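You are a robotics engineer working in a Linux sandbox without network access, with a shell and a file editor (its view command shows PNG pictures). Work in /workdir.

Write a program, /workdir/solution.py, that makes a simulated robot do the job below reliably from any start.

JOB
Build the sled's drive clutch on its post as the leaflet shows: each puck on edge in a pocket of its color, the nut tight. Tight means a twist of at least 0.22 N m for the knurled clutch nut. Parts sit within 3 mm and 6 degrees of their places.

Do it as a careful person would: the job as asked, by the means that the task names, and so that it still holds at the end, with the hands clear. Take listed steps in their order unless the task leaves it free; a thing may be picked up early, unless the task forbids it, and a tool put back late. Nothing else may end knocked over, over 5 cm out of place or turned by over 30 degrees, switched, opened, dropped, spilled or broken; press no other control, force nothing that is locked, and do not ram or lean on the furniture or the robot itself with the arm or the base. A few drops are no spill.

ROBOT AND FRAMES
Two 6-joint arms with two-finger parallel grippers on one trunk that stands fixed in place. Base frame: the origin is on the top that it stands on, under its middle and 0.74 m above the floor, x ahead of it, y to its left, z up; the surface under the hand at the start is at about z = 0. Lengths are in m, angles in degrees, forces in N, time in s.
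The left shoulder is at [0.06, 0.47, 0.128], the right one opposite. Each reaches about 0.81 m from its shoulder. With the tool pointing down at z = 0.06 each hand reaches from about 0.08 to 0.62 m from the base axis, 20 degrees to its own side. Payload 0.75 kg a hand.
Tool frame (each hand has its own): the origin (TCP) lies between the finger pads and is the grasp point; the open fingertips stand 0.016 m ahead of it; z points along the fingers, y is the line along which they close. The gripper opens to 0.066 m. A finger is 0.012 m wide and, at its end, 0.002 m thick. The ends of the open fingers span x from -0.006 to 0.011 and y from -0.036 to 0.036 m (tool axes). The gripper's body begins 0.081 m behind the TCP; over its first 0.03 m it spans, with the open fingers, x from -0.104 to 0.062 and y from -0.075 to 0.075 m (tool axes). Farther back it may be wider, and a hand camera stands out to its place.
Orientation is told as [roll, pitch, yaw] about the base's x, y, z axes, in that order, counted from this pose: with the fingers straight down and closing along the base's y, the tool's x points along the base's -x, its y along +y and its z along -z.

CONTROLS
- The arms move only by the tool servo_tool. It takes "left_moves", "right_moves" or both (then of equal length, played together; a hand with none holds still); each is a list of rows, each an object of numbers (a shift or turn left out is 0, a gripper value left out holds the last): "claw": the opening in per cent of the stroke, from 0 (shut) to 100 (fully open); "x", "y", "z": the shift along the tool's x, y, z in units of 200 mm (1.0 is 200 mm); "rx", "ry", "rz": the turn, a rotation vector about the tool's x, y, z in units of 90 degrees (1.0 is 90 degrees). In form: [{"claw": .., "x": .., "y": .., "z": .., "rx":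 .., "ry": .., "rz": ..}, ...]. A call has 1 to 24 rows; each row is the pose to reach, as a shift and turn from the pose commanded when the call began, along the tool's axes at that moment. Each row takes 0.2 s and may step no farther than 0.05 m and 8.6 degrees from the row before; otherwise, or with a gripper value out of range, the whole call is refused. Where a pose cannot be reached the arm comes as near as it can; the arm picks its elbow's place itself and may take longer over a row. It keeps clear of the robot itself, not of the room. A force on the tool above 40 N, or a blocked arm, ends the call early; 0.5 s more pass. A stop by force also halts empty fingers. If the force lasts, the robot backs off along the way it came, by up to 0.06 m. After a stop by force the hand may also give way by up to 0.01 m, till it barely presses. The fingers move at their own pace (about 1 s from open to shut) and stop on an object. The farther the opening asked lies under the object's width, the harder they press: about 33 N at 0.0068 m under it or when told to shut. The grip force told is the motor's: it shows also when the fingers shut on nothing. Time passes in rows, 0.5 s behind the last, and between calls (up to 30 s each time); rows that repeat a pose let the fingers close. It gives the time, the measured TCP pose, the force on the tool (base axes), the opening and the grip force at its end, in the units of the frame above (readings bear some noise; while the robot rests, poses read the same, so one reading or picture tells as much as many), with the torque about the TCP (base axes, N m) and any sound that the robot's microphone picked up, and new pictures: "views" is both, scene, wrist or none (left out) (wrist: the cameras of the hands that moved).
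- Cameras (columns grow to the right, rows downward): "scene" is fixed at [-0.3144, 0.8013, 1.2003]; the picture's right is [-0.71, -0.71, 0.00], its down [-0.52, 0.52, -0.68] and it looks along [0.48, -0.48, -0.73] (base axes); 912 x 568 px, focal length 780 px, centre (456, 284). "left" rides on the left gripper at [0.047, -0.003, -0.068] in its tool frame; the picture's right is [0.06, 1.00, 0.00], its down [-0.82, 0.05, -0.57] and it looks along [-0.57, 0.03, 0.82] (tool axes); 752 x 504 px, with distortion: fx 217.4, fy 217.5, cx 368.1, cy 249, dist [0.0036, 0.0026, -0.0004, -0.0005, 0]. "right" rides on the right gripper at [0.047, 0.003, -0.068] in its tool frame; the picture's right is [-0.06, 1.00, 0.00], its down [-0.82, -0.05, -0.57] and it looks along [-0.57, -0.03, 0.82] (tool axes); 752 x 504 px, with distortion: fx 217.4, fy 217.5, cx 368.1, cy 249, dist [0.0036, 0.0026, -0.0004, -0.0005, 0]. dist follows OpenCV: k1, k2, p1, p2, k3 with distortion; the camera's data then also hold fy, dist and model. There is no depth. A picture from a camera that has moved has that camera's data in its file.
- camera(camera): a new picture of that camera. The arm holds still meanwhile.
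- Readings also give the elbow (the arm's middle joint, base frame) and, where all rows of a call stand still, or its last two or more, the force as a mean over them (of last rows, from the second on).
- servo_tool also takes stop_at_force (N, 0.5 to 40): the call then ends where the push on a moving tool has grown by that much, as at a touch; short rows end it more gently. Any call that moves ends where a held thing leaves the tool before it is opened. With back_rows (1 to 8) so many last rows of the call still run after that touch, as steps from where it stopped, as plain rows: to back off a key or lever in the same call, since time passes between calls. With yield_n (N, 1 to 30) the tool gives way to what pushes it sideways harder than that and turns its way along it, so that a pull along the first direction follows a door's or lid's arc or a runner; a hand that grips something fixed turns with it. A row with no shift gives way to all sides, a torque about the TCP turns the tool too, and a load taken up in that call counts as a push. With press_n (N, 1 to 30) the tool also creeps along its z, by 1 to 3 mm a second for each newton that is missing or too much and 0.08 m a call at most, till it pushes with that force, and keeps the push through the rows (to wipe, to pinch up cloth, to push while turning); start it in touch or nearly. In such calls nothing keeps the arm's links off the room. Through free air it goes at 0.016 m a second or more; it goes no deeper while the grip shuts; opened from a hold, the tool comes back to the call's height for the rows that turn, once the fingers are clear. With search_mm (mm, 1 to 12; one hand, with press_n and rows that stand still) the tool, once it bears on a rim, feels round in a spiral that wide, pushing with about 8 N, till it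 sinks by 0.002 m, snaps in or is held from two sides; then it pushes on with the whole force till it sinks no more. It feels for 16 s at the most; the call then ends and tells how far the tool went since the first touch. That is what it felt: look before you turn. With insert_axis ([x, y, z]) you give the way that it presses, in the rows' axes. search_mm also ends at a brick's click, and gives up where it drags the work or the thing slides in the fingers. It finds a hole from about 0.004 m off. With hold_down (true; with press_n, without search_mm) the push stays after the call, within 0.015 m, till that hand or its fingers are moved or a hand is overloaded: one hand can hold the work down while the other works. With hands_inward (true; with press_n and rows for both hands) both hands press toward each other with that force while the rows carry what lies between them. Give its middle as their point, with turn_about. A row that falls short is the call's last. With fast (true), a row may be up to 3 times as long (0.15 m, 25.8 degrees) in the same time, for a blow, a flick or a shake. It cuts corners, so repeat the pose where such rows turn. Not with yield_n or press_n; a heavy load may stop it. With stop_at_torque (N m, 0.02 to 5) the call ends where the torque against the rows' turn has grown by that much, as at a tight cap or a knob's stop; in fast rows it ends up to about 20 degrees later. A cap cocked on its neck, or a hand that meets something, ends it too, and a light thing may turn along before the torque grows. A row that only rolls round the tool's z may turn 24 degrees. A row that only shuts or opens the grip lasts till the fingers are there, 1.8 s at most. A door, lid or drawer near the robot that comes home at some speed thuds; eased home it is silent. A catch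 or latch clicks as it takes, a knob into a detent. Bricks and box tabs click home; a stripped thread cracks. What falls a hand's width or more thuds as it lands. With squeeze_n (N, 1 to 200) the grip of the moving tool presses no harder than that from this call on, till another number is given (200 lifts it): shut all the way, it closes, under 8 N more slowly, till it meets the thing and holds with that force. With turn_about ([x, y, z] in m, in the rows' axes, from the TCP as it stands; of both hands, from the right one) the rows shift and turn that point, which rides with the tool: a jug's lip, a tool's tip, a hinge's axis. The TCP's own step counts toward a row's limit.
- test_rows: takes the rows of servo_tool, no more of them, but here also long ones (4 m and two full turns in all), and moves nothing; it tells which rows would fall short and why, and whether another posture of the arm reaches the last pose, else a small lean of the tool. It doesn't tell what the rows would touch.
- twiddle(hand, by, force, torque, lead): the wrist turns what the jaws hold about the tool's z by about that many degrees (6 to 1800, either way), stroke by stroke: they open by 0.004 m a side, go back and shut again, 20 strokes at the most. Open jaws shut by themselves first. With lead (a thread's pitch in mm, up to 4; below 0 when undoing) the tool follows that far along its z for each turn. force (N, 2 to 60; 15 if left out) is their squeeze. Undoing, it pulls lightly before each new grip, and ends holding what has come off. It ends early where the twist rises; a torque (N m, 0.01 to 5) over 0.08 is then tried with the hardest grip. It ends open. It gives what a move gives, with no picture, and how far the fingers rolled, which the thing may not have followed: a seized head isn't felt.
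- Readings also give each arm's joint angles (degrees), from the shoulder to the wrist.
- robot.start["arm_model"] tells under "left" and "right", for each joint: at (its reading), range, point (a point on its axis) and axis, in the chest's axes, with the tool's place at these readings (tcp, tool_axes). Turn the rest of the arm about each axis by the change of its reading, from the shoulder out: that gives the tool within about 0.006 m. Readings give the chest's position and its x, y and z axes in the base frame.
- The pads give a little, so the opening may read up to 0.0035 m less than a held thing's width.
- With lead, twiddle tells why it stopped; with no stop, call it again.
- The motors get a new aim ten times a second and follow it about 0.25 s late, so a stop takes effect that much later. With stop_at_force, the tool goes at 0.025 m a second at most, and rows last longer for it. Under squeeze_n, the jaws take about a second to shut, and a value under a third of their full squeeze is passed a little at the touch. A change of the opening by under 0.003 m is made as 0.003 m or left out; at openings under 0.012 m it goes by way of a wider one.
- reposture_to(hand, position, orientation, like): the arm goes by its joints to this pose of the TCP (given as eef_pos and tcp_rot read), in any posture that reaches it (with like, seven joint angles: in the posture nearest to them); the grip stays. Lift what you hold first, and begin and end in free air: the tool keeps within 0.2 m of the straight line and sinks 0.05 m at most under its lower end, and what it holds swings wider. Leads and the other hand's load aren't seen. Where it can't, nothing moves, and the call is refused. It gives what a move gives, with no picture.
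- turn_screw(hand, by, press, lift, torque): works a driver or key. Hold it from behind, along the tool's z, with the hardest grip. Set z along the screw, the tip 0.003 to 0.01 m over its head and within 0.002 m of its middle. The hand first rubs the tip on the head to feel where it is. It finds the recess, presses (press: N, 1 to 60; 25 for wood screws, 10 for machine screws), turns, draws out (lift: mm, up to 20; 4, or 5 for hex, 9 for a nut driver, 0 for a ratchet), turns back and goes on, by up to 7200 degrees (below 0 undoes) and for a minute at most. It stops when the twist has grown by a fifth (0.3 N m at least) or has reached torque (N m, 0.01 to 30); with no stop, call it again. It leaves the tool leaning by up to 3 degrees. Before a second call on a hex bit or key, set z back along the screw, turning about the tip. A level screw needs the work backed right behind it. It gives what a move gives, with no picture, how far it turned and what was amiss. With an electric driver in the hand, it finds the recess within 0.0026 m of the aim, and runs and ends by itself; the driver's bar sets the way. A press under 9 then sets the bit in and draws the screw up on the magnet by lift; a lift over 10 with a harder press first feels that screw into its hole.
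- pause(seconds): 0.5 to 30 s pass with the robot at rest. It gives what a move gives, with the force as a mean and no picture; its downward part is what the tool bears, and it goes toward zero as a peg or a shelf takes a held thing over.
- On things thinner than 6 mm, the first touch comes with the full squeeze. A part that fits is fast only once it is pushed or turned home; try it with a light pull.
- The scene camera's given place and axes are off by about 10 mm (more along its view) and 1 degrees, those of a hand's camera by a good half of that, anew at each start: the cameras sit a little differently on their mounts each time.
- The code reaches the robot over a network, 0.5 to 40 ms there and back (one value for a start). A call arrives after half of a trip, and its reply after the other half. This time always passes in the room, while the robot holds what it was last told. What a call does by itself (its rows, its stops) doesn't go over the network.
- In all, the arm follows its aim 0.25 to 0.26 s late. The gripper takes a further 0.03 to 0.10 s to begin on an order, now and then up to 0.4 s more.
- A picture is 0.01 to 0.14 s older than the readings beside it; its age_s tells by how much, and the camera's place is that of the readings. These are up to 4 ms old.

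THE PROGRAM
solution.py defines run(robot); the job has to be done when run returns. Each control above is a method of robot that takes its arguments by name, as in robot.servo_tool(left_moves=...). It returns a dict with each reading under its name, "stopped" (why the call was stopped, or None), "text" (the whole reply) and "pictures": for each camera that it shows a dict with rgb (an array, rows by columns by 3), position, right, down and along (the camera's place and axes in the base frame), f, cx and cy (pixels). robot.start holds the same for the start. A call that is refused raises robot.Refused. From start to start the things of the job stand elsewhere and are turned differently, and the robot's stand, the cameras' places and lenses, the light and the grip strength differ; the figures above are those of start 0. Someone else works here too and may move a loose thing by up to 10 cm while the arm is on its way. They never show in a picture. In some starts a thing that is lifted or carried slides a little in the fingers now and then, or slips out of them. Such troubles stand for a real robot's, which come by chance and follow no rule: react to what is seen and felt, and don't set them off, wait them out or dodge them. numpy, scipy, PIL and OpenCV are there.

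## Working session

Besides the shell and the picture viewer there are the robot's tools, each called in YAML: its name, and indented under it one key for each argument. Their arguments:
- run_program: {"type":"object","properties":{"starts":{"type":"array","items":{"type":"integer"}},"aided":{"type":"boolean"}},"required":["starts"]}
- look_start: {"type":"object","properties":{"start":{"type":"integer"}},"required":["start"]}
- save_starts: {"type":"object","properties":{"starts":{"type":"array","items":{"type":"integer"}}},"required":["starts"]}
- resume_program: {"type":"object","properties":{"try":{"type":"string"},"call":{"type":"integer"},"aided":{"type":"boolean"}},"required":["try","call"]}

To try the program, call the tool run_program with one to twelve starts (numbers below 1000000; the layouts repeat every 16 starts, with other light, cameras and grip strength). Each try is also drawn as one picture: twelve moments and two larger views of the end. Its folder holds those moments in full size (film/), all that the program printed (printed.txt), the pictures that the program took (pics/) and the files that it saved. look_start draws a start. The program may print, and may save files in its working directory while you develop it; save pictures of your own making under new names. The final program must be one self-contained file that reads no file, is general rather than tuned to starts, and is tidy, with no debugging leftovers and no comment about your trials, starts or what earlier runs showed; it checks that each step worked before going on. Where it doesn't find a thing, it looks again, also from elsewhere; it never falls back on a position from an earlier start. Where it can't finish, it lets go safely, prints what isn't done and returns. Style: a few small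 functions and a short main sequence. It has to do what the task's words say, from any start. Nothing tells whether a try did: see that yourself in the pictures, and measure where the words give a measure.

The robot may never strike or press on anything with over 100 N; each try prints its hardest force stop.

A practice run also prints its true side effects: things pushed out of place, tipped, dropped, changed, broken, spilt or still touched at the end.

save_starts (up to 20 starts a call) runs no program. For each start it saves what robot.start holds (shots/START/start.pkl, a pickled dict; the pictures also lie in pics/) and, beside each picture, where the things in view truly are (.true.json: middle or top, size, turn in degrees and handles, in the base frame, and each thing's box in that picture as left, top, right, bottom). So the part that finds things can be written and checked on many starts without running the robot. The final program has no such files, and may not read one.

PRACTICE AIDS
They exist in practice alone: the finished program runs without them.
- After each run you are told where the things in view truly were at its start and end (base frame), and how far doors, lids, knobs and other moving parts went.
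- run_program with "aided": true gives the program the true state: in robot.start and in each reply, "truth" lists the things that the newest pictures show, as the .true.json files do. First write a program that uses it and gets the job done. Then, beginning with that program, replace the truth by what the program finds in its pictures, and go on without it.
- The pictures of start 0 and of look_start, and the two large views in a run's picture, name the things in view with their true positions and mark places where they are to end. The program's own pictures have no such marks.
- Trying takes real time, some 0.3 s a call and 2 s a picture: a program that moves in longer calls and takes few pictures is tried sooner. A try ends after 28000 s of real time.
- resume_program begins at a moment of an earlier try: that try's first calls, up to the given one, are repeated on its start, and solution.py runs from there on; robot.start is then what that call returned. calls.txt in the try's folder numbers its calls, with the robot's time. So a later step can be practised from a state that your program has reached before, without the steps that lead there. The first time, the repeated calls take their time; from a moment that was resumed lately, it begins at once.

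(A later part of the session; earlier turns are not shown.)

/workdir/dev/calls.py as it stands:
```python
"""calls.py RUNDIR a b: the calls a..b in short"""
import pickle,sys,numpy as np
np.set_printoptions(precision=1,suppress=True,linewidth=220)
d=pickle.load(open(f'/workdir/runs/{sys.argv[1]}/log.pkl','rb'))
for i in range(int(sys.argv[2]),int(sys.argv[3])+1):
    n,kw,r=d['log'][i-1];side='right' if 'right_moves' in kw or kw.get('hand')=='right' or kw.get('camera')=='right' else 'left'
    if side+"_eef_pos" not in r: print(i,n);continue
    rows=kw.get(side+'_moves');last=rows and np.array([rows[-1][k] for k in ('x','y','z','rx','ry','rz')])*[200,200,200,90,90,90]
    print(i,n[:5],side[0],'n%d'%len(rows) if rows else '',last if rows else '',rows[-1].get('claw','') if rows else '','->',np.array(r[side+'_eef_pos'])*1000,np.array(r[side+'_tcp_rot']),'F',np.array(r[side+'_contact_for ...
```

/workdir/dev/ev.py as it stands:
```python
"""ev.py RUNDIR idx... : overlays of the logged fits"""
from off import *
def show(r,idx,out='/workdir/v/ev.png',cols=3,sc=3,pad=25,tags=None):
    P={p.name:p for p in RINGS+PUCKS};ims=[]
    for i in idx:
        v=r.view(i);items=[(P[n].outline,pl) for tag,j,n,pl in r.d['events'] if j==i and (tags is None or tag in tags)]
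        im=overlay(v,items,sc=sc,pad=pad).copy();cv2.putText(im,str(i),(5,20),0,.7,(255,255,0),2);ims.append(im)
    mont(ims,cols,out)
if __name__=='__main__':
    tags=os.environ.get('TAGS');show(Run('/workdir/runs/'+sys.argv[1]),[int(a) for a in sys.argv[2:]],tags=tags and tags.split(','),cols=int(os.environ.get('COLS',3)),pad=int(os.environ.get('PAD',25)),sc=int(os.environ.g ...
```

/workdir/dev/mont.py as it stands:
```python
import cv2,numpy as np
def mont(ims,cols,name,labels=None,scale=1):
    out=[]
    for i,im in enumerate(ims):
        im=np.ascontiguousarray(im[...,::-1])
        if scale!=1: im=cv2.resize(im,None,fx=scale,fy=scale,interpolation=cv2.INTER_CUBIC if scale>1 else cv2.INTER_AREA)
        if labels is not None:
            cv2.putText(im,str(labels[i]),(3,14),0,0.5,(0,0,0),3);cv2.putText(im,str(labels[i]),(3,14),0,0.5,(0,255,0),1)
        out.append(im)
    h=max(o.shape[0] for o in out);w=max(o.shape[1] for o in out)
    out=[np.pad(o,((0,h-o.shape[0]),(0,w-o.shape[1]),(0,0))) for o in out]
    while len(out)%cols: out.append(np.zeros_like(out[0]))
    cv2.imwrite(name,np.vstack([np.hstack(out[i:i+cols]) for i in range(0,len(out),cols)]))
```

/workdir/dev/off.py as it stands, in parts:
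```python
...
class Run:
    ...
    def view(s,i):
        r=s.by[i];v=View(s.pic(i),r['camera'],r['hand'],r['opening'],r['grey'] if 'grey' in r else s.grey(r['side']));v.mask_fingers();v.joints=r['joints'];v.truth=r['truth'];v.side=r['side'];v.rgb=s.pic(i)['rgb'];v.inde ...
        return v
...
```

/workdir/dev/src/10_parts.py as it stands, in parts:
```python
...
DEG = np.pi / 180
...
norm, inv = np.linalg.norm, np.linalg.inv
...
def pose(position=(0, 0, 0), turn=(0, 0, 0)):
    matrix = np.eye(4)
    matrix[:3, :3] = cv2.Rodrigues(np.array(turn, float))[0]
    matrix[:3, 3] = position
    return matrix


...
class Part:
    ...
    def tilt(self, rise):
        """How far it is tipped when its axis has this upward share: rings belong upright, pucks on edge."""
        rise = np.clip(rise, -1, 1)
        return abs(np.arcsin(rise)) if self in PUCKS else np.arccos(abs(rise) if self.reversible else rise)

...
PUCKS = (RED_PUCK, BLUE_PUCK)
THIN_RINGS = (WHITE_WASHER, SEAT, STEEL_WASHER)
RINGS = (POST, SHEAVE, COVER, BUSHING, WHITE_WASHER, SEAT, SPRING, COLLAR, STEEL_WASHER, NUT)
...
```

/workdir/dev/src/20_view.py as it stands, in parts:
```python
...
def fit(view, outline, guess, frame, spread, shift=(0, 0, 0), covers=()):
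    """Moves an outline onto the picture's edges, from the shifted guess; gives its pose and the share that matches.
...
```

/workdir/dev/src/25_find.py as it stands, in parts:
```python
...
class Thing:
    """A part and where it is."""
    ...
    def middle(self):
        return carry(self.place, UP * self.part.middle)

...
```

View /workdir/v/ev.png

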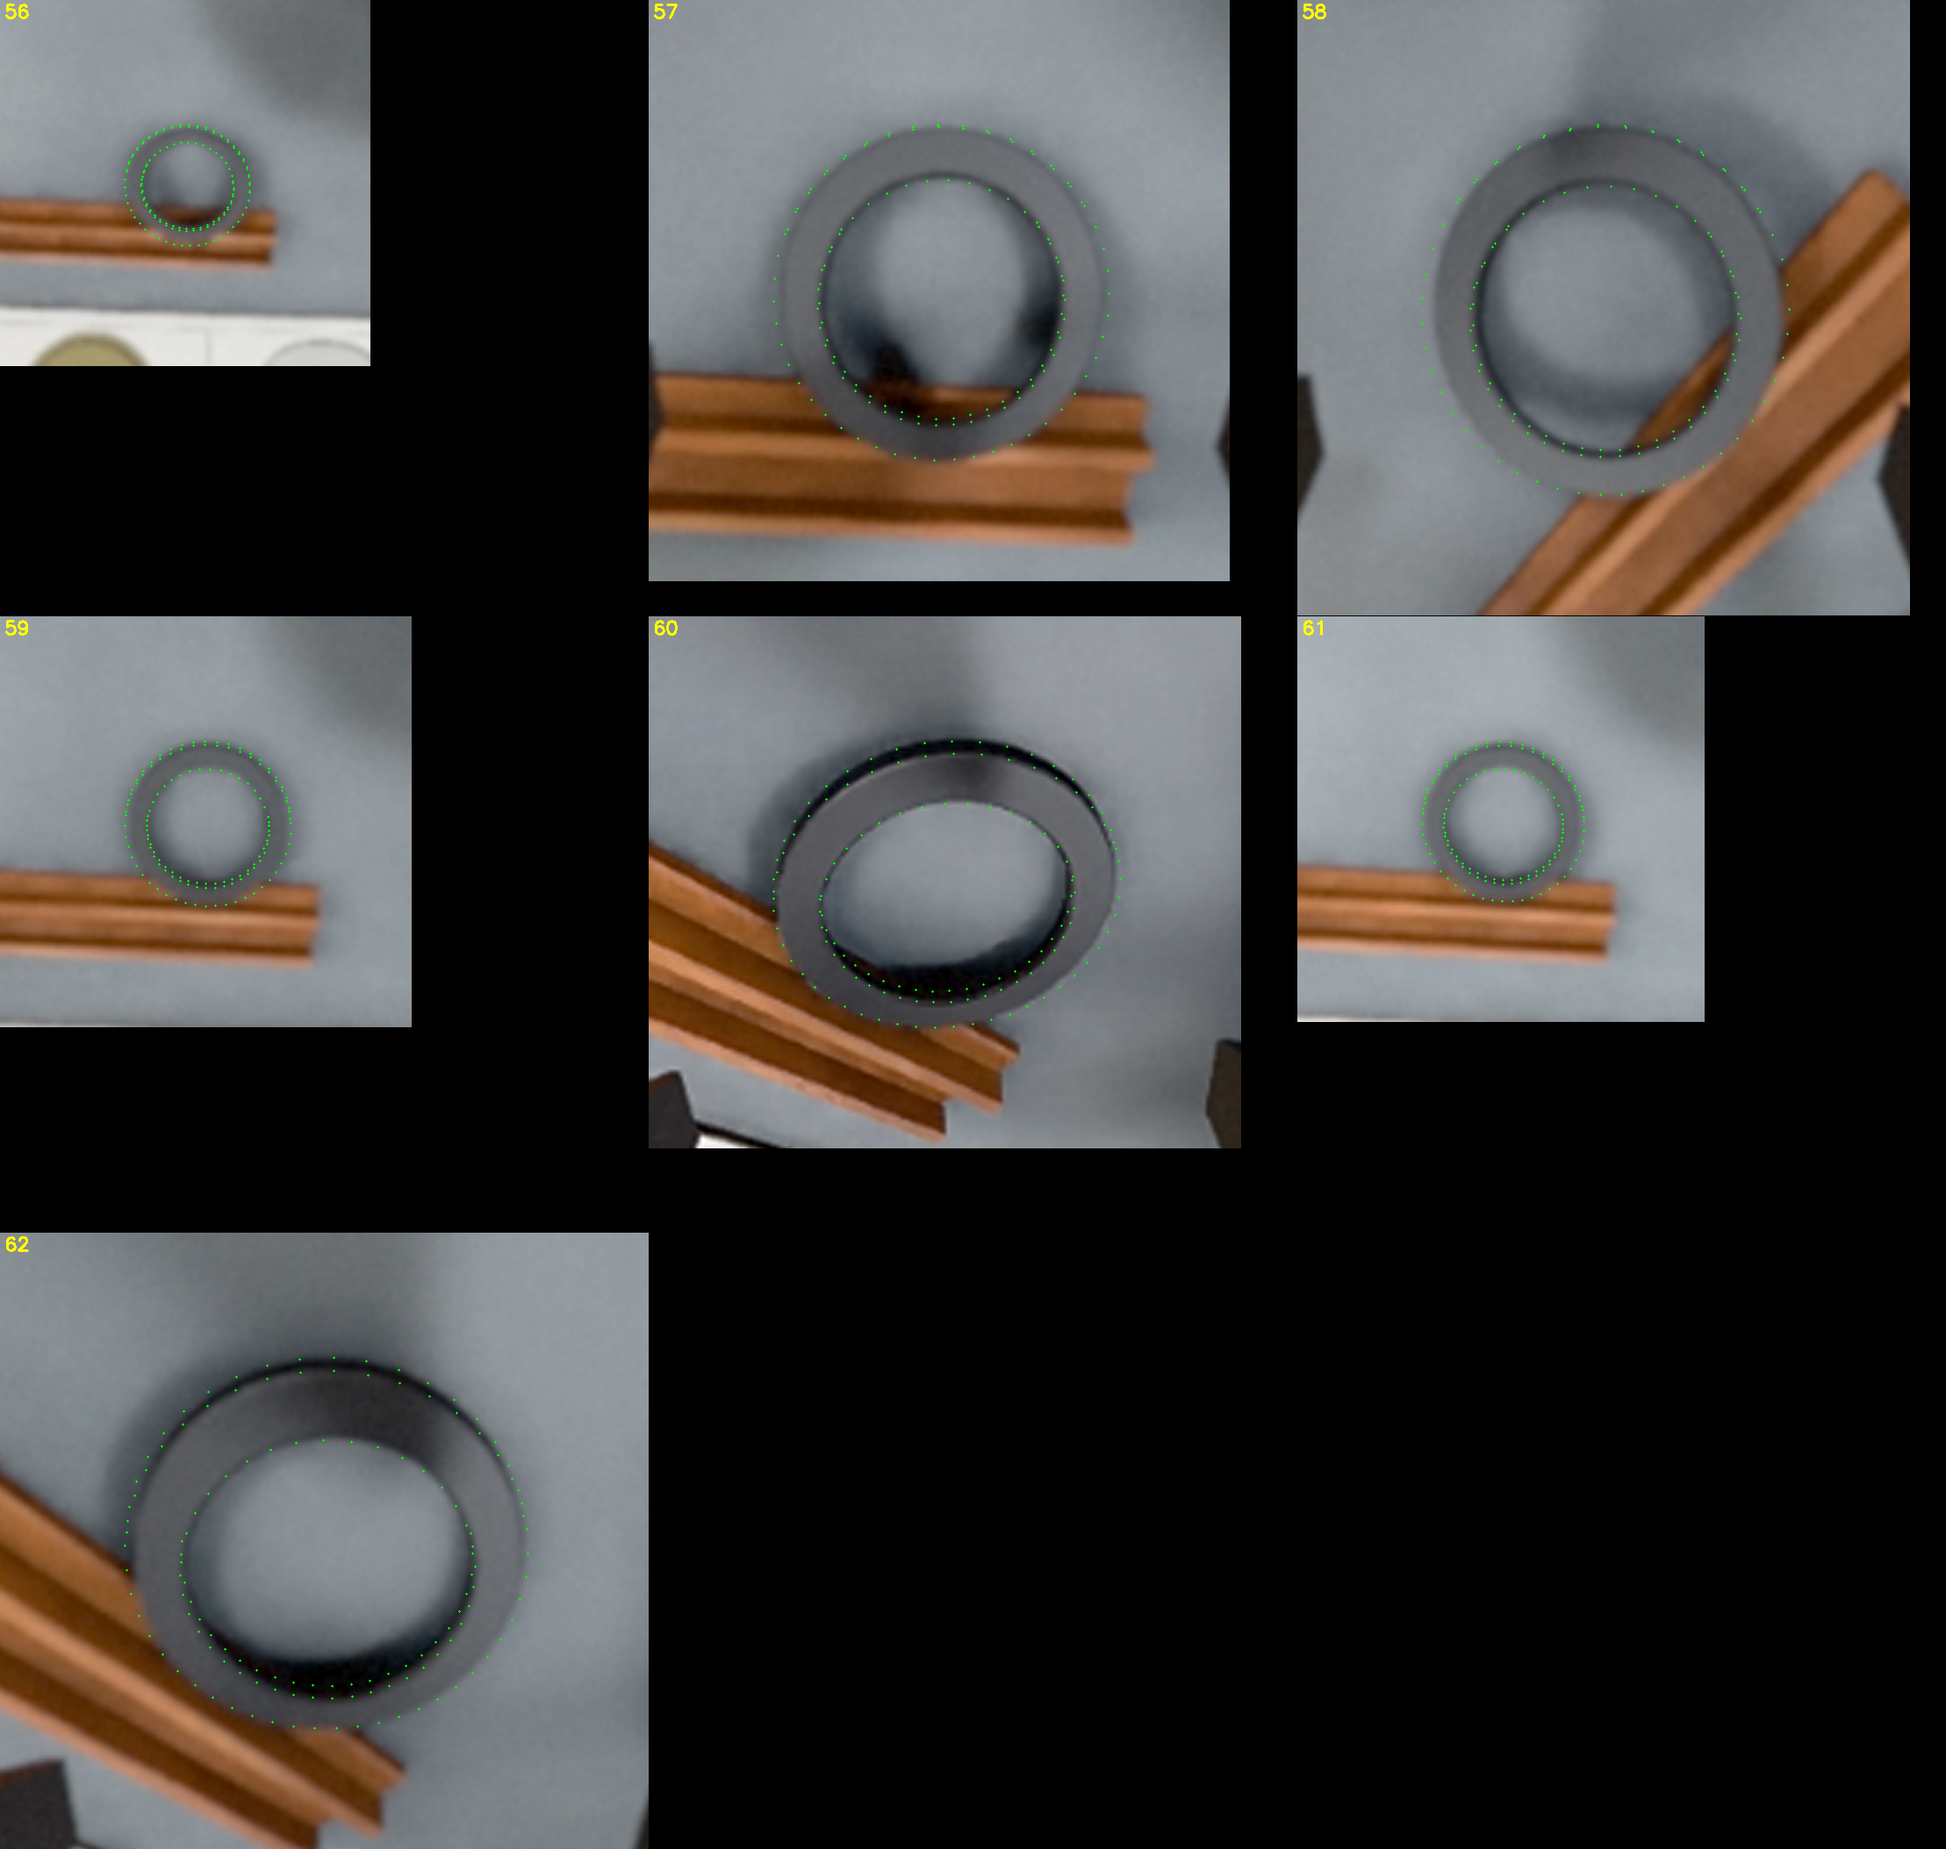

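```bash
cd /workdir/dev && cat > thin1.py <<'EOF'
from off import *
P={p.name:p for p in RINGS+PUCKS}
def cases():
    for d in sorted(glob.glob('/workdir/runs/04[3]_*')+glob.glob('/workdir/runs/039_*')+glob.glob('/workdir/runs/032_*')):
        r=Run(d)
        for tag,i,n,pl in r.d['events']:
            if tag=='seen' and P[n] in THIN_RINGS:
                T=[t for t in r.by[i]['truth'] or [] if t['name']==n]
                if not T: continue
                t=min(T,key=lambda t:norm(np.array(t['centre'])-pl[:3,3]))
                if norm(np.array(t['centre'])-pl[:3,3])<.025: yield r,i,P[n],pl,t
def free(v,part,place):
    out=[]
    mid=Thing(part,place).middle;ray=(mid-v.eye)/(mid-v.eye)[2]
    for dz in (0,-.004,-.008,.004):
        g=pose(ray*dz)@place
        pl,m=fit(v,part.outline,g,pose(mid+ray*dz),[.02,.02,.01,10*DEG,10*DEG,.2])
        out.append(Thing(part,pl,m))
    return max(out,key=lambda t:t.match)
if __name__=='__main__':
    for k,(r,i,part,pl,t) in enumerate(cases()):
        if k%2!=int(sys.argv[1]): continue
        v=r.view(i);a=Thing(part,*fit(v,part.outline,pl,pl,[1e-4]*6));b=free(v,part,pl)
        f=lambda x:'dz%5.1f tilt%3d m%.2f'%((x.middle[2]-t['centre'][2])*1000,part.tilt(x.place[2,2])/DEG,x.match)
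        print(os.path.basename(r.dir),i,part.name[:5],'true z%d tilt%d |'%(t['centre'][2]*1000,t['tilt']),f(a),'|',f(b),flush=True)
EOF
(python thin1.py 0 > /tmp/a0 & python thin1.py 1 > /tmp/a1; wait); cat /tmp/a0 /tmp/a1 | wc -l; cat /tmp/a0 /tmp/a1 | python -c "
import sys,re,numpy as np
R=[]
for l in sys.stdin:
    x=re.findall(r'(?:z|tilt|m) *(-?[0-9.]+)',l.split('true')[1]);x=list(map(float,x));R.append(x)
    if x[1]>1 or abs(x[2])>3 or abs(x[5])>3 or x[6]>4 or x[7]-x[4]>.06: print(l.strip())
R=np.array(R);L=R[R[:,1]<=1]
for c,n in ((2,'dz old'),(5,'dz new'),(6,'tilt new')): print(n,np.percentile(L[:,c],(1,10,50,90,99)))
"
```

```text
189
032_start108 23 white true z16 tilt0 | dz  5.0 tilt  1 m0.70 | dz  4.9 tilt  1 m0.71
032_start108 40 black true z2 tilt0 | dz -0.5 tilt  1 m0.54 | dz -3.4 tilt  2 m0.60
032_start108 51 black true z2 tilt0 | dz -1.5 tilt  1 m0.57 | dz -3.7 tilt  2 m0.61
032_start97 66 black true z2 tilt0 | dz  0.7 tilt  1 m0.58 | dz -3.7 tilt  4 m0.61
039_start100 46 black true z16 tilt0 | dz  2.5 tilt  0 m0.61 | dz  3.1 tilt  3 m0.62
039_start107 44 black true z16 tilt0 | dz  4.3 tilt  0 m0.60 | dz  4.5 tilt  1 m0.60
039_start2050 47 black true z16 tilt0 | dz  5.0 tilt  1 m0.65 | dz  5.3 tilt  2 m0.66
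043_start104 33 black true z16 tilt0 | dz -4.6 tilt  2 m0.59 | dz -3.6 tilt  4 m0.64
043_start104 36 black true z12 tilt23 | dz  3.3 tilt 22 m0.50 | dz  3.4 tilt 22 m0.50
043_start104 38 black true z2 tilt0 | dz  1.5 tilt  0 m0.60 | dz -1.8 tilt  3 m0.67
043_start113 35 black true z16 tilt0 | dz  3.5 tilt  1 m0.64 | dz  3.8 tilt  2 m0.65
043_start113 37 black true z2 tilt0 | dz  4.0 tilt  2 m0.51 | dz  2.6 tilt  1 m0.53
043_start113 39 black true z2 tilt0 | dz  4.0 tilt  2 m0.50 | dz  2.3 tilt  1 m0.52
043_start113 52 black true z16 tilt0 | dz  5.8 tilt  1 m0.62 | dz  3.2 tilt  1 m0.61
043_start117 34 black true z16 tilt0 | dz  4.7 tilt  0 m0.69 | dz  4.9 tilt  1 m0.69
043_start117 45 black true z16 tilt0 | dz  5.2 tilt  0 m0.62 | dz  5.2 tilt  0 m0.61
043_start123 33 black true z16 tilt0 | dz  3.5 tilt  1 m0.68 | dz  3.7 tilt  1 m0.68
043_start123 48 black true z2 tilt0 | dz  2.6 tilt  0 m0.45 | dz  3.1 tilt  2 m0.48
043_start127 34 black true z16 tilt0 | dz  5.2 tilt  2 m0.65 | dz  5.4 tilt  2 m0.65
043_start127 45 black true z16 tilt0 | dz  5.4 tilt  1 m0.63 | dz  4.7 tilt  1 m0.64
043_start2048 38 black true z16 tilt0 | dz  4.9 tilt  0 m0.71 | dz  4.6 tilt  0 m0.72
043_start2048 49 black true z16 tilt0 | dz  5.0 tilt  0 m0.64 | dz  4.8 tilt  0 m0.65
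043_start2055 58 black true z9 tilt16 | dz  3.8 tilt  1 m0.49 | dz  2.6 tilt 19 m0.51
043_start2055 62 black true z5 tilt6 | dz  3.3 tilt  3 m0.49 | dz  2.8 tilt  5 m0.51
032_start103 35 black true z2 tilt0 | dz  0.8 tilt  0 m0.58 | dz -2.3 tilt  4 m0.65
032_start108 50 black true z16 tilt0 | dz  3.2 tilt  0 m0.54 | dz  3.7 tilt  2 m0.56
032_start111 47 black true z16 tilt0 | dz  7.7 tilt  2 m0.60 | dz  7.8 tilt  3 m0.62
032_start96 44 black true z16 tilt0 | dz  5.8 tilt  0 m0.67 | dz  5.8 tilt  0 m0.68
032_start97 41 white true z16 tilt0 | dz  3.5 tilt  1 m0.71 | dz  3.4 tilt  1 m0.71
032_start97 52 black true z16 tilt0 | dz  2.4 tilt  1 m0.59 | dz  3.5 tilt  3 m0.62
032_start97 65 black true z16 tilt0 | dz  3.2 tilt  0 m0.54 | dz  3.8 tilt  0 m0.55
039_start100 36 black true z2 tilt0 | dz  1.6 tilt  1 m0.60 | dz -2.4 tilt  2 m0.66
039_start107 45 black true z2 tilt0 | dz  0.7 tilt  4 m0.63 | dz -1.9 tilt  2 m0.70
039_start109 22 white true z16 tilt0 | dz  3.5 tilt  0 m0.73 | dz  3.4 tilt  1 m0.73
039_start109 39 black true z16 tilt0 | dz  3.7 tilt  1 m0.65 | dz  3.7 tilt  2 m0.65
039_start109 51 black true z16 tilt0 | dz  3.3 tilt  1 m0.61 | dz  3.7 tilt  3 m0.63
039_start110 34 black true z16 tilt0 | dz  0.7 tilt  2 m0.48 | dz  1.8 tilt  0 m0.62
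039_start110 45 black true z16 tilt0 | dz  4.3 tilt  0 m0.59 | dz  5.5 tilt  0 m0.62
039_start2053 34 black true z2 tilt0 | dz  2.3 tilt  0 m0.59 | dz -2.1 tilt  3 m0.65
043_start104 34 black true z16 tilt0 | dz -1.2 tilt  4 m0.65 | dz -2.6 tilt  5 m0.67
043_start104 37 black true z12 tilt23 | dz  1.5 tilt 23 m0.51 | dz  1.1 tilt 24 m0.55
043_start104 48 black true z16 tilt0 | dz -2.2 tilt  1 m0.61 | dz -1.6 tilt  5 m0.63
043_start113 38 black true z2 tilt0 | dz -0.6 tilt  2 m0.52 | dz -1.8 tilt  6 m0.58
043_start123 47 black true z16 tilt0 | dz  4.1 tilt  0 m0.56 | dz  4.0 tilt  2 m0.58
043_start2045 40 black true z16 tilt0 | dz  3.0 tilt  1 m0.70 | dz  3.1 tilt  1 m0.70
043_start2055 45 black true z16 tilt0 | dz  3.6 tilt  1 m0.69 | dz  4.0 tilt  2 m0.70
043_start2055 57 black true z9 tilt16 | dz  5.8 tilt  0 m0.58 | dz  6.1 tilt  1 m0.59
043_start2055 60 black true z5 tilt6 | dz  5.4 tilt  3 m0.52 | dz  4.1 tilt  6 m0.60
dz old [-2.4  -0.58  1.3   3.5   5.8 ]
dz new [-3.618 -2.06   1.3    3.7    5.554]
tilt new [0. 0. 1. 3. 5.]
```

```bash
cd /workdir/runs && for s in 104 124 2045 2048; do echo "== $s"; grep -n -B5 -A4 -E "MISHAP.*(between|caught)" 043_start$s/dev.txt | cut -c1-170; done; grep -h MISHAP 043_*/dev.txt | sed 's/MISHAP [0-9]* //' | sed 's/row [0-9]*//' | sort | uniq -c
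```

```text
== 104
51-  stack #32 [353.7 173.1   0.2] tilt [-0.3 -0.1] yaw 53.2 m0.68
52-  seated #32 sliding sheave [ 0.3  0.1 -0. ] a0 m0.79 TRUE [350 180] z62 tilt0
53-  checkpoint ===== 3 call 131 t 298
54-  seen #33 black spring seat [513.7 -20.3   9.4] tilt 2 m0.59 TRUE [515 -30] z14 tilt0
55-  seen #34 black spring seat [513.4 -20.2  12.8] tilt 4 m0.65 TRUE [515 -30] z14 tilt0
56:  MISHAP 142 the black spring seat isn't between the fingers
57-  found #35 black spring seat [505.9 -15.1  16.3] tilt 0 m0.52 TRUE [494 -17] z-1 tilt23
58-  seen #36 black spring seat [496.  -23.8  13.4] tilt 22 m0.50 TRUE [494 -17] z-1 tilt23
59-  seen #37 black spring seat [495.9 -24.1  11.7] tilt 23 m0.51 TRUE [494 -17] z-1 tilt23
60-  gripped left [-0.9  0.  -5.7] open 52.1 tipz 6.8 lean 40 F33
== 124
26-  aside right [120.  -25.    2.4] got [119.6 -24.6   4.6] [-1.  -1.9 -1.2]
27-  seen #24 white thrust washer [141.8 -35.6   3.3] tilt 0 m0.06 TRUE [ 134 -105] z0 tilt0
28-  MISHAP 93 the white thrust washer isn't where it was
29-  found #25 white thrust washer [ 136.1 -105.9    6.3] tilt 0 m0.93 TRUE [ 134 -105] z0 tilt0
30-  seen #26 white thrust washer [ 136.2 -105.8   -1.6] tilt 0 m0.71 TRUE [ 134 -105] z0 tilt0
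31:  MISHAP 112 the white thrust washer isn't between the fingers
32-  found #27 white thrust washer [ 135.9 -106.1    6.3] tilt 0 m0.94 TRUE [ 134 -105] z0 tilt0
33-  seen #28 white thrust washer [ 136.5 -105.8   -1. ] tilt 0 m0.69 TRUE [ 134 -105] z0 tilt0
34-  gripped left [ 0.9  0.  -0.6] open 42.4 tipz -1.6 lean 1 F32
35-  held #29 shift [-0.3  0.1  1.3] turn [ 0.1 -3.2  0. ] m0.66 open 42.4
== 2045
35-  stack #27 [301.6  26.4  -0.2] tilt [-0.1 -0. ] yaw -0.0 m0.70
36-  sighted [-2.   0.9] z134.1 tilt [ 0.2 -0.2] TRUE [-2.  1.] z132 tilt1
37-  settled [-1.1  0.4] z137.4 tilt [-0.5  1. ] call 120
38-  through [-1.   0.6] z124.6 tilt [ 0.2 -0.3] TRUE [-1.  1.] z122 tilt3
39-  held #28 shift [-0.8  0.4  1.8] turn [-0.1 -9.8 -0. ] m0.61 open 42.4
40:  MISHAP 122 the white thrust washer has caught on the post
41-  held #29 shift [ 0.5 -0.3 -1.6] turn [0.3 5.7 0. ] m0.67 open 42.4
42-  aside left [150.  110.    0.4] got [149.9 109.7   1.8] [ 0.2  1.2 -0.3]
43-  seen #30 white thrust washer [151.  108.8   1.1] tilt 0 m0.67 TRUE [150 113] z0 tilt0
44-  gripped left [2.2 0.  0.2] open 42.4 tipz 1.4 lean 1 F33
== 2048
32-  stack #25 [351.  181.7  -0. ] tilt [ 0. -0.] yaw -0.0 m0.55
33-  sighted [-2.   0.6] z139.4 tilt [ 0.4 -0.4] TRUE [-2. -0.] z137 tilt3
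34-  settled [-0.1 -0.4] z139.4 tilt [-0.1  0. ] call 98
35-  through [-0.2  0. ] z124.7 tilt [ 1.6 -1.6] TRUE [-0. -0.] z114 tilt18
36-  held #26 shift [0.4 0.1 0.1] turn [-0.4 14.3  0. ] m0.44 open 42.5
37:  MISHAP 100 the white thrust washer has caught on the post
38-  held #27 shift [ 0.1 -0.1 -0.2] turn [ 0.   0.4 -0. ] m0.60 open 42.5
39-  aside left [405.  335.    1.1] got [406.1 334.7   2. ] [-0.7 -0.3 -1.2]
40-  seen #28 white thrust washer [405.5 336.5   0.5] tilt 1 m0.79 TRUE [406 334] z0 tilt0
41-  gripped left [ 1.1 -0.  -0.1] open 42.5 tipz 0.5 lean 0 F28
      6   the black spring seat has no room around it
      4   the black spring seat isn't between the fingers
      2   the black spring seat isn't where it was
      1   the blue puck isn't where it was
      1   the bronze bushing isn't where it was
      1   the clutch cover isn't where it was
      3   the left arm was stopped in  (left hand): the held thing left the tool
      1   the right arm was stopped in  (right hand): the held thing left the tool
      1   the sliding sheave isn't where it was
      3   the steel washer has no room around it
      2   the white thrust washer has caught on the post
      1   the white thrust washer isn't between the fingers
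      2   the white thrust washer isn't where it was
```

```bash
cd /workdir/dev && python calls.py ../runs/043_start104 134 142; python calls.py ../runs/043_start124 101 112; python calls.py ../runs/043_start124 119 128; PAD=60 SC=3 COLS=3 python ev.py ../runs/043_start104 33 34 36
```

```text
134 servo r n19 [ 10.8  -4.  146.7  -0.2  -1.4  -2.6] 100.0 -> [518.2 -51.4  56.6] [ -3.6 -17.2  67.2] F [-0.4 -0.2  0.4] o66.0  
135 camera
136 servo r n24 [-34.2   7.6 -51.6   6.9  -1.3  18.2] 100.0 -> [515.4 -33.  108.5] [ -4.6 -19.1  47.6] F [5.2 4.7 0. ] o66.0  
137 servo r n7 [20.8  3.3 55.5 -0.3  1.  -0.6] 100.0 -> [513.4 -31.4  52.6] [ -4.6 -18.6  48.5] F [5.7 5.3 0.5] o66.0  
138 camera
139 servo r n6 [ 6.2  1.9 21.2 -0.1 -0.3 -0.3]  -> [516.9 -31.   33. ] [ -4.6 -18.9  48.9] F [ 0.  -2.3 -2. ] o66.0  
140 servo r n4 [ 1.6  0.4  0.8  0.   0.6 -0.2]  -> [515.5 -31.   31.9] [ -4.5 -18.6  48.9] F [-3.4 -4.9 -1.1] o66.0  
141 servo r n5 [ 2.5  0.8  6.5 -0.1 -0.4  0.1]  -> [515.3 -31.1  28.1] [ -4.5 -18.9  48.9] F [-6.2 -5.3 -1. ] o66.0  
142 servo r n6 [-0. -0. -0.  0. -0. -0.] 0.0 -> [516.9 -32.3  28.2] [ -4.4 -19.   48.8] F [ 1.3  1.2 -0.2] o5.9  
101 servo r n1 [-1.5  1.7  3.4  0.6  0.2  0.1] 100.0 -> [125.7 -98.7 214.2] [0.2 2.1 0.1] F [-0.1 -2.  -2.6] o65.8  
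102 camera
103 servo r n24 [-119.6 -315.8  -93.1   -0.8   -3.    -0.7] 100.0 -> [ 252.2 -417.3  294.2] [2.1 0.6 0.8] F [-0.1  0.7 -3.2] o65.8  
104 servo r n1 [-1.1  0.5  3.6  0.2  0.6  0. ] 100.0 -> [ 252.3 -417.3  294.4] [2.1 0.6 0.8] F [ 0.7  0.  -0.8] o65.8  
105 servo l n24 [  72.6 -448.9   74.4    0.7    0.3   79.1] 96.96969696969697 -> [178.9 -23.5 215.5] [  0.2   0.4 -78.7] F [-2.1  9.2 -4.4] o65.8  
106 servo l n24 [-75.6 -56.4 151.2  -0.   -1.1   3.4] 96.96969696969697 -> [ 135.1 -107.3   49.4] [  0.1   0.8 -82.6] F [ 0.8 -9.6  0.9] o65.8  
107 camera
108 servo l n7 [-0.   0.5 33.9 -0.  -0.1  0. ]  -> [ 137.9 -106.2   14.9] [  0.2   0.6 -82.5] F [  1.2 -10.2   0.3] o65.8  
109 servo l n4 [-0.2 -0.2  1.2 -0.  -0.   0.1]  -> [ 135.7 -105.6   11.4] [  0.2   0.7 -82.9] F [-0.5 -3.4 -1.4] o65.8  
110 servo l n4 [-1.1  0.3 -0.9 -0.  -0.2 -0. ]  -> [ 139.  -107.8   21. ] [  0.2   0.2 -82.6] F [-0.4  6.2 -1.3] o65.8  
111 servo l n4 [-1.1  1.9 -7.4 -0.  -0.3 -0.1]  -> [ 139.3 -109.4   29.7] [  0.2  -0.1 -82.6] F [ 0.6 -5.7  1.2] o65.8  
112 servo l n6 [ 0.  0.  0. -0.  0.  0.] 0.0 -> [ 139.1 -109.1   28.4] [  0.2   0.  -82.6] F [ 1.2 -7.4  0.3] o0.0  
119 servo l n10 [ 18.3 102.2 -16.1  -0.5   0.3 -18.8] 100.0 -> [250.6 424.7 293.4] [ 0.1 -0.3 -0.3] F [ 0.2 -0.3  1. ] o65.5  
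120 servo r n24 [115.5 306.8  83.2  -0.2   2.    0.7] 100.0 -> [ 132.7 -106.2  216.4] [0.6 2.  0.3] F [1.2 6.1 2.6] o65.8  
121 servo r n1 [-1.5  1.7  3.3  0.6  0.2  0.1] 100.0 -> [ 132.6 -106.3  216.4] [0.6 2.  0.3] F [0.5 2.5 0.5] o65.8  
122 camera
123 servo r n24 [-112.3 -307.6  -92.8   -0.6   -3.    -0.6] 100.0 -> [ 251.4 -415.   294.3] [2.2 0.8 0.5] F [ 1.   0.8 -2.9] o65.8  
124 servo r n1 [-1.1  0.5  3.6  0.2  0.6  0. ] 100.0 -> [ 251.9 -415.2  294.4] [2.2 0.6 0.5] F [1.4 0.1 1.5] o65.8  
125 servo l n24 [  70.3 -448.8   75.     0.3    0.6   50.5] 96.96969696969697 -> [180.1 -23.1 213.7] [  0.6   0.6 -50.4] F [-2.4  9.4 -4.4] o65.5  
126 servo l n24 [-39.  -88.1 140.1   1.1  -1.8   2.1] 96.96969696969697 -> [ 136.8 -106.    53.4] [  0.6   0.8 -52.6] F [  1.4 -12.4   0.6] o65.5  
127 servo l n1 [-0.2  2.6 10.8 -0.6  0.9 -0. ] 96.96969696969697 -> [ 137.7 -105.7   49.1] [  0.8   0.7 -52.6] F [ 0.  -7.9  0.8] o65.5  
128 camera
```

View /workdir/v/ev.png

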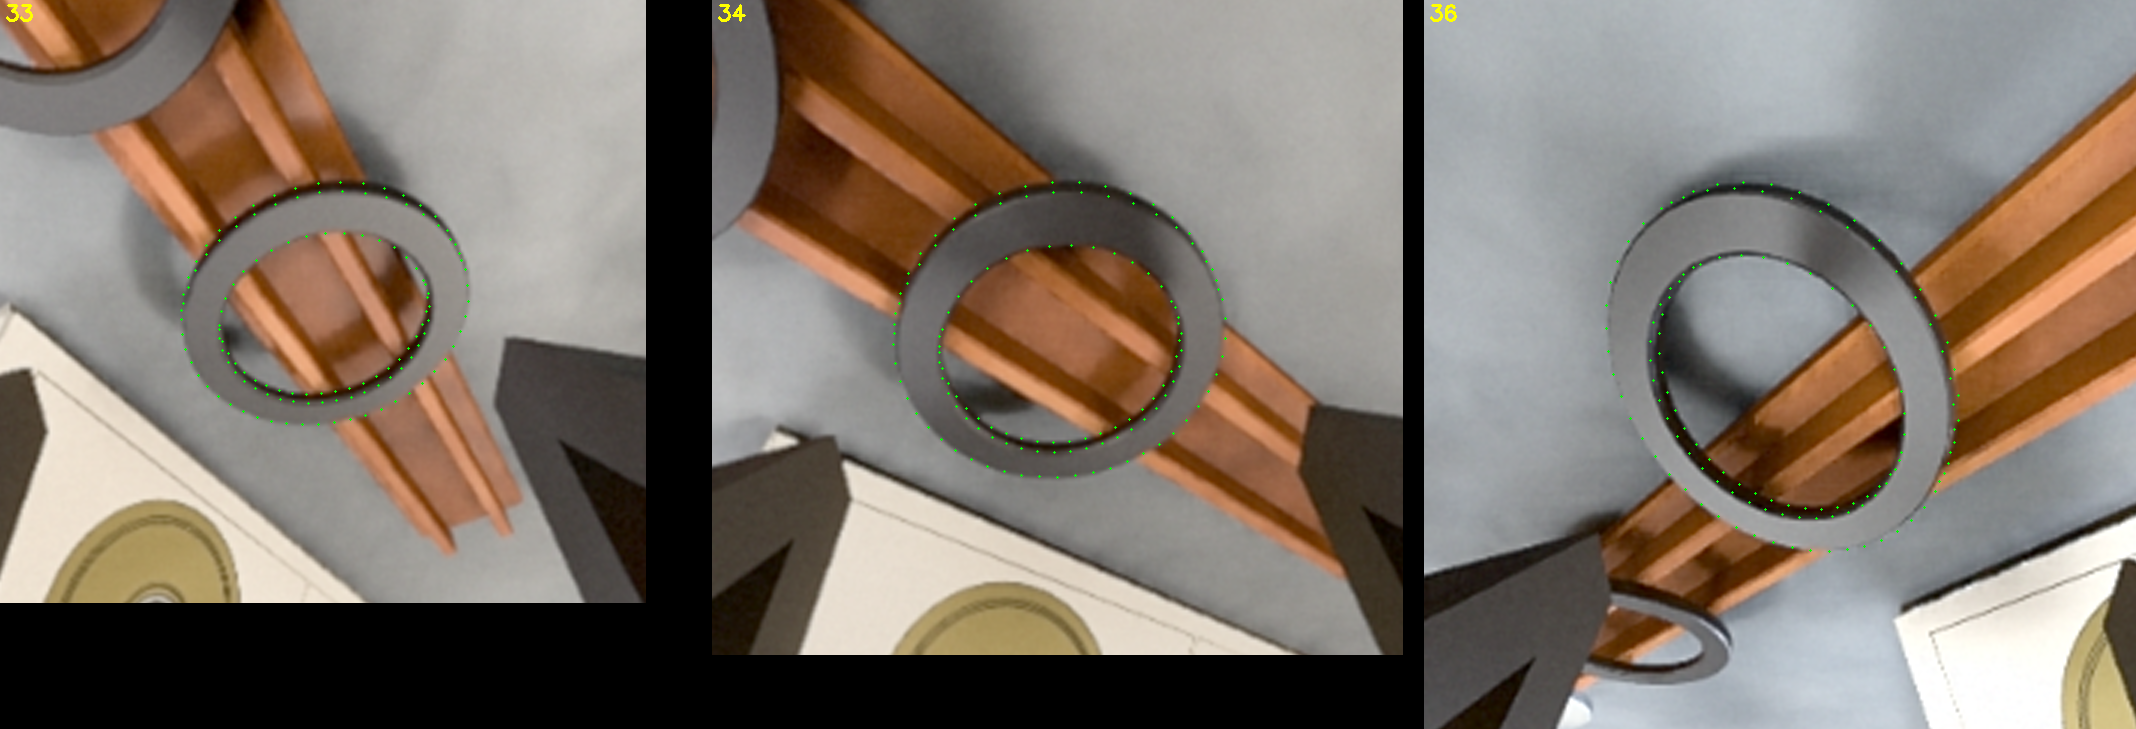

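```bash
cd /workdir/runs && python - <<'EOF'
import glob,re,numpy as np,collections
D=collections.defaultdict(list)
for f in glob.glob('04[3]_*/dev.txt')+glob.glob('039_*/dev.txt')+glob.glob('032_*/dev.txt'):
    name=None
    for l in open(f):
        m=re.match(r'\s*seen #\d+ ([a-z ]+?) \[(.*?)\] tilt (\d+)',l)
        if m: name=m[1];z=float(m[2].split()[2]);tilt=int(m[3])
        m=re.match(r'\s*gripped (\w+) \[(.*?)\].*lean (\d+)',l)
        if m: D[(name.replace('red ','').replace('blue ',''),z>7 and 'puck' not in name,m[1],int(m[3])>5)].append(float(m[2].split()[2]))
for k in sorted(D): print(k,len(D[k]),np.percentile(D[k],(0,10,50,90,100)).round(1))
EOF
```

```text
('black spring seat', False, 'left', False) 57 [-2.2 -1.5 -0.4  0.6  2.6]
('black spring seat', False, 'left', True) 1 [2.7 2.7 2.7 2.7 2.7]
('black spring seat', False, 'right', True) 2 [2.6 2.8 3.6 4.3 4.5]
('black spring seat', True, 'left', True) 19 [-7.2 -4.1 -1.9  0.3  1.5]
('black spring seat', True, 'right', False) 15 [-5.  -4.3 -3.3 -2.2 -1.3]
('black spring seat', True, 'right', True) 20 [-6.3 -5.5 -3.4 -1.6  0.8]
('bronze bushing', False, 'left', False) 25 [10.7 11.3 12.4 13.5 14.2]
('bronze bushing', False, 'left', True) 2 [10.2 10.3 10.6 10.8 10.9]
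('clutch cover', False, 'left', False) 25 [4.6 5.1 6.4 7.4 7.8]
('clutch cover', False, 'left', True) 1 [8.8 8.8 8.8 8.8 8.8]
('clutch nut', False, 'left', False) 23 [ 4.4  5.8  6.7  8.7 10.2]
('clutch nut', False, 'right', False) 10 [6.5 6.6 7.2 7.7 7.7]
('clutch nut', False, 'right', True) 3 [4.1 4.5 5.9 6.5 6.6]
('clutch spring', False, 'left', False) 8 [10.8 11.1 12.  13.3 14.1]
('clutch spring', False, 'left', True) 19 [ 9.1 10.4 11.8 12.5 12.8]
('clutch spring', False, 'right', True) 2 [10.1 10.1 10.3 10.5 10.5]
('puck', False, 'left', False) 55 [-5.1 -1.7  0.8  2.7  4.3]
('puck', False, 'left', True) 113 [-5.  -1.5  0.6  2.7  7.4]
('puck', False, 'right', False) 76 [-0.6  0.2  1.5  3.3  4.3]
('sliding sheave', False, 'left', False) 29 [34.1 34.5 35.  35.6 36.1]
('steel washer', False, 'left', False) 28 [0.1 0.7 1.2 1.6 1.9]
('steel washer', False, 'left', True) 1 [2.3 2.3 2.3 2.3 2.3]
('steel washer', True, 'right', False) 24 [-6.  -5.  -3.5 -2.4  0.1]
('stepped collar', False, 'left', False) 15 [ 6.   7.9  9.1 10.  12.2]
('stepped collar', False, 'left', True) 9 [5.8 6.5 8.  8.6 8.8]
('stepped collar', False, 'right', False) 10 [ 8.6  8.7  9.2  9.7 10.1]
('stepped collar', False, 'right', True) 2 [7.9 7.9 8.  8.  8. ]
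('white thrust washer', False, 'left', False) 29 [-0.8 -0.7 -0.1  0.5  1.2]
('white thrust washer', True, 'left', False) 1 [-1.1 -1.1 -1.1 -1.1 -1.1]
('white thrust washer', True, 'left', True) 20 [-8.1 -3.6 -2.6 -1.7  0.6]
('white thrust washer', True, 'right', False) 1 [-4.1 -4.1 -4.1 -4.1 -4.1]
('white thrust washer', True, 'right', True) 5 [-2.9 -2.6 -2.1 -1.8 -1.6]
```

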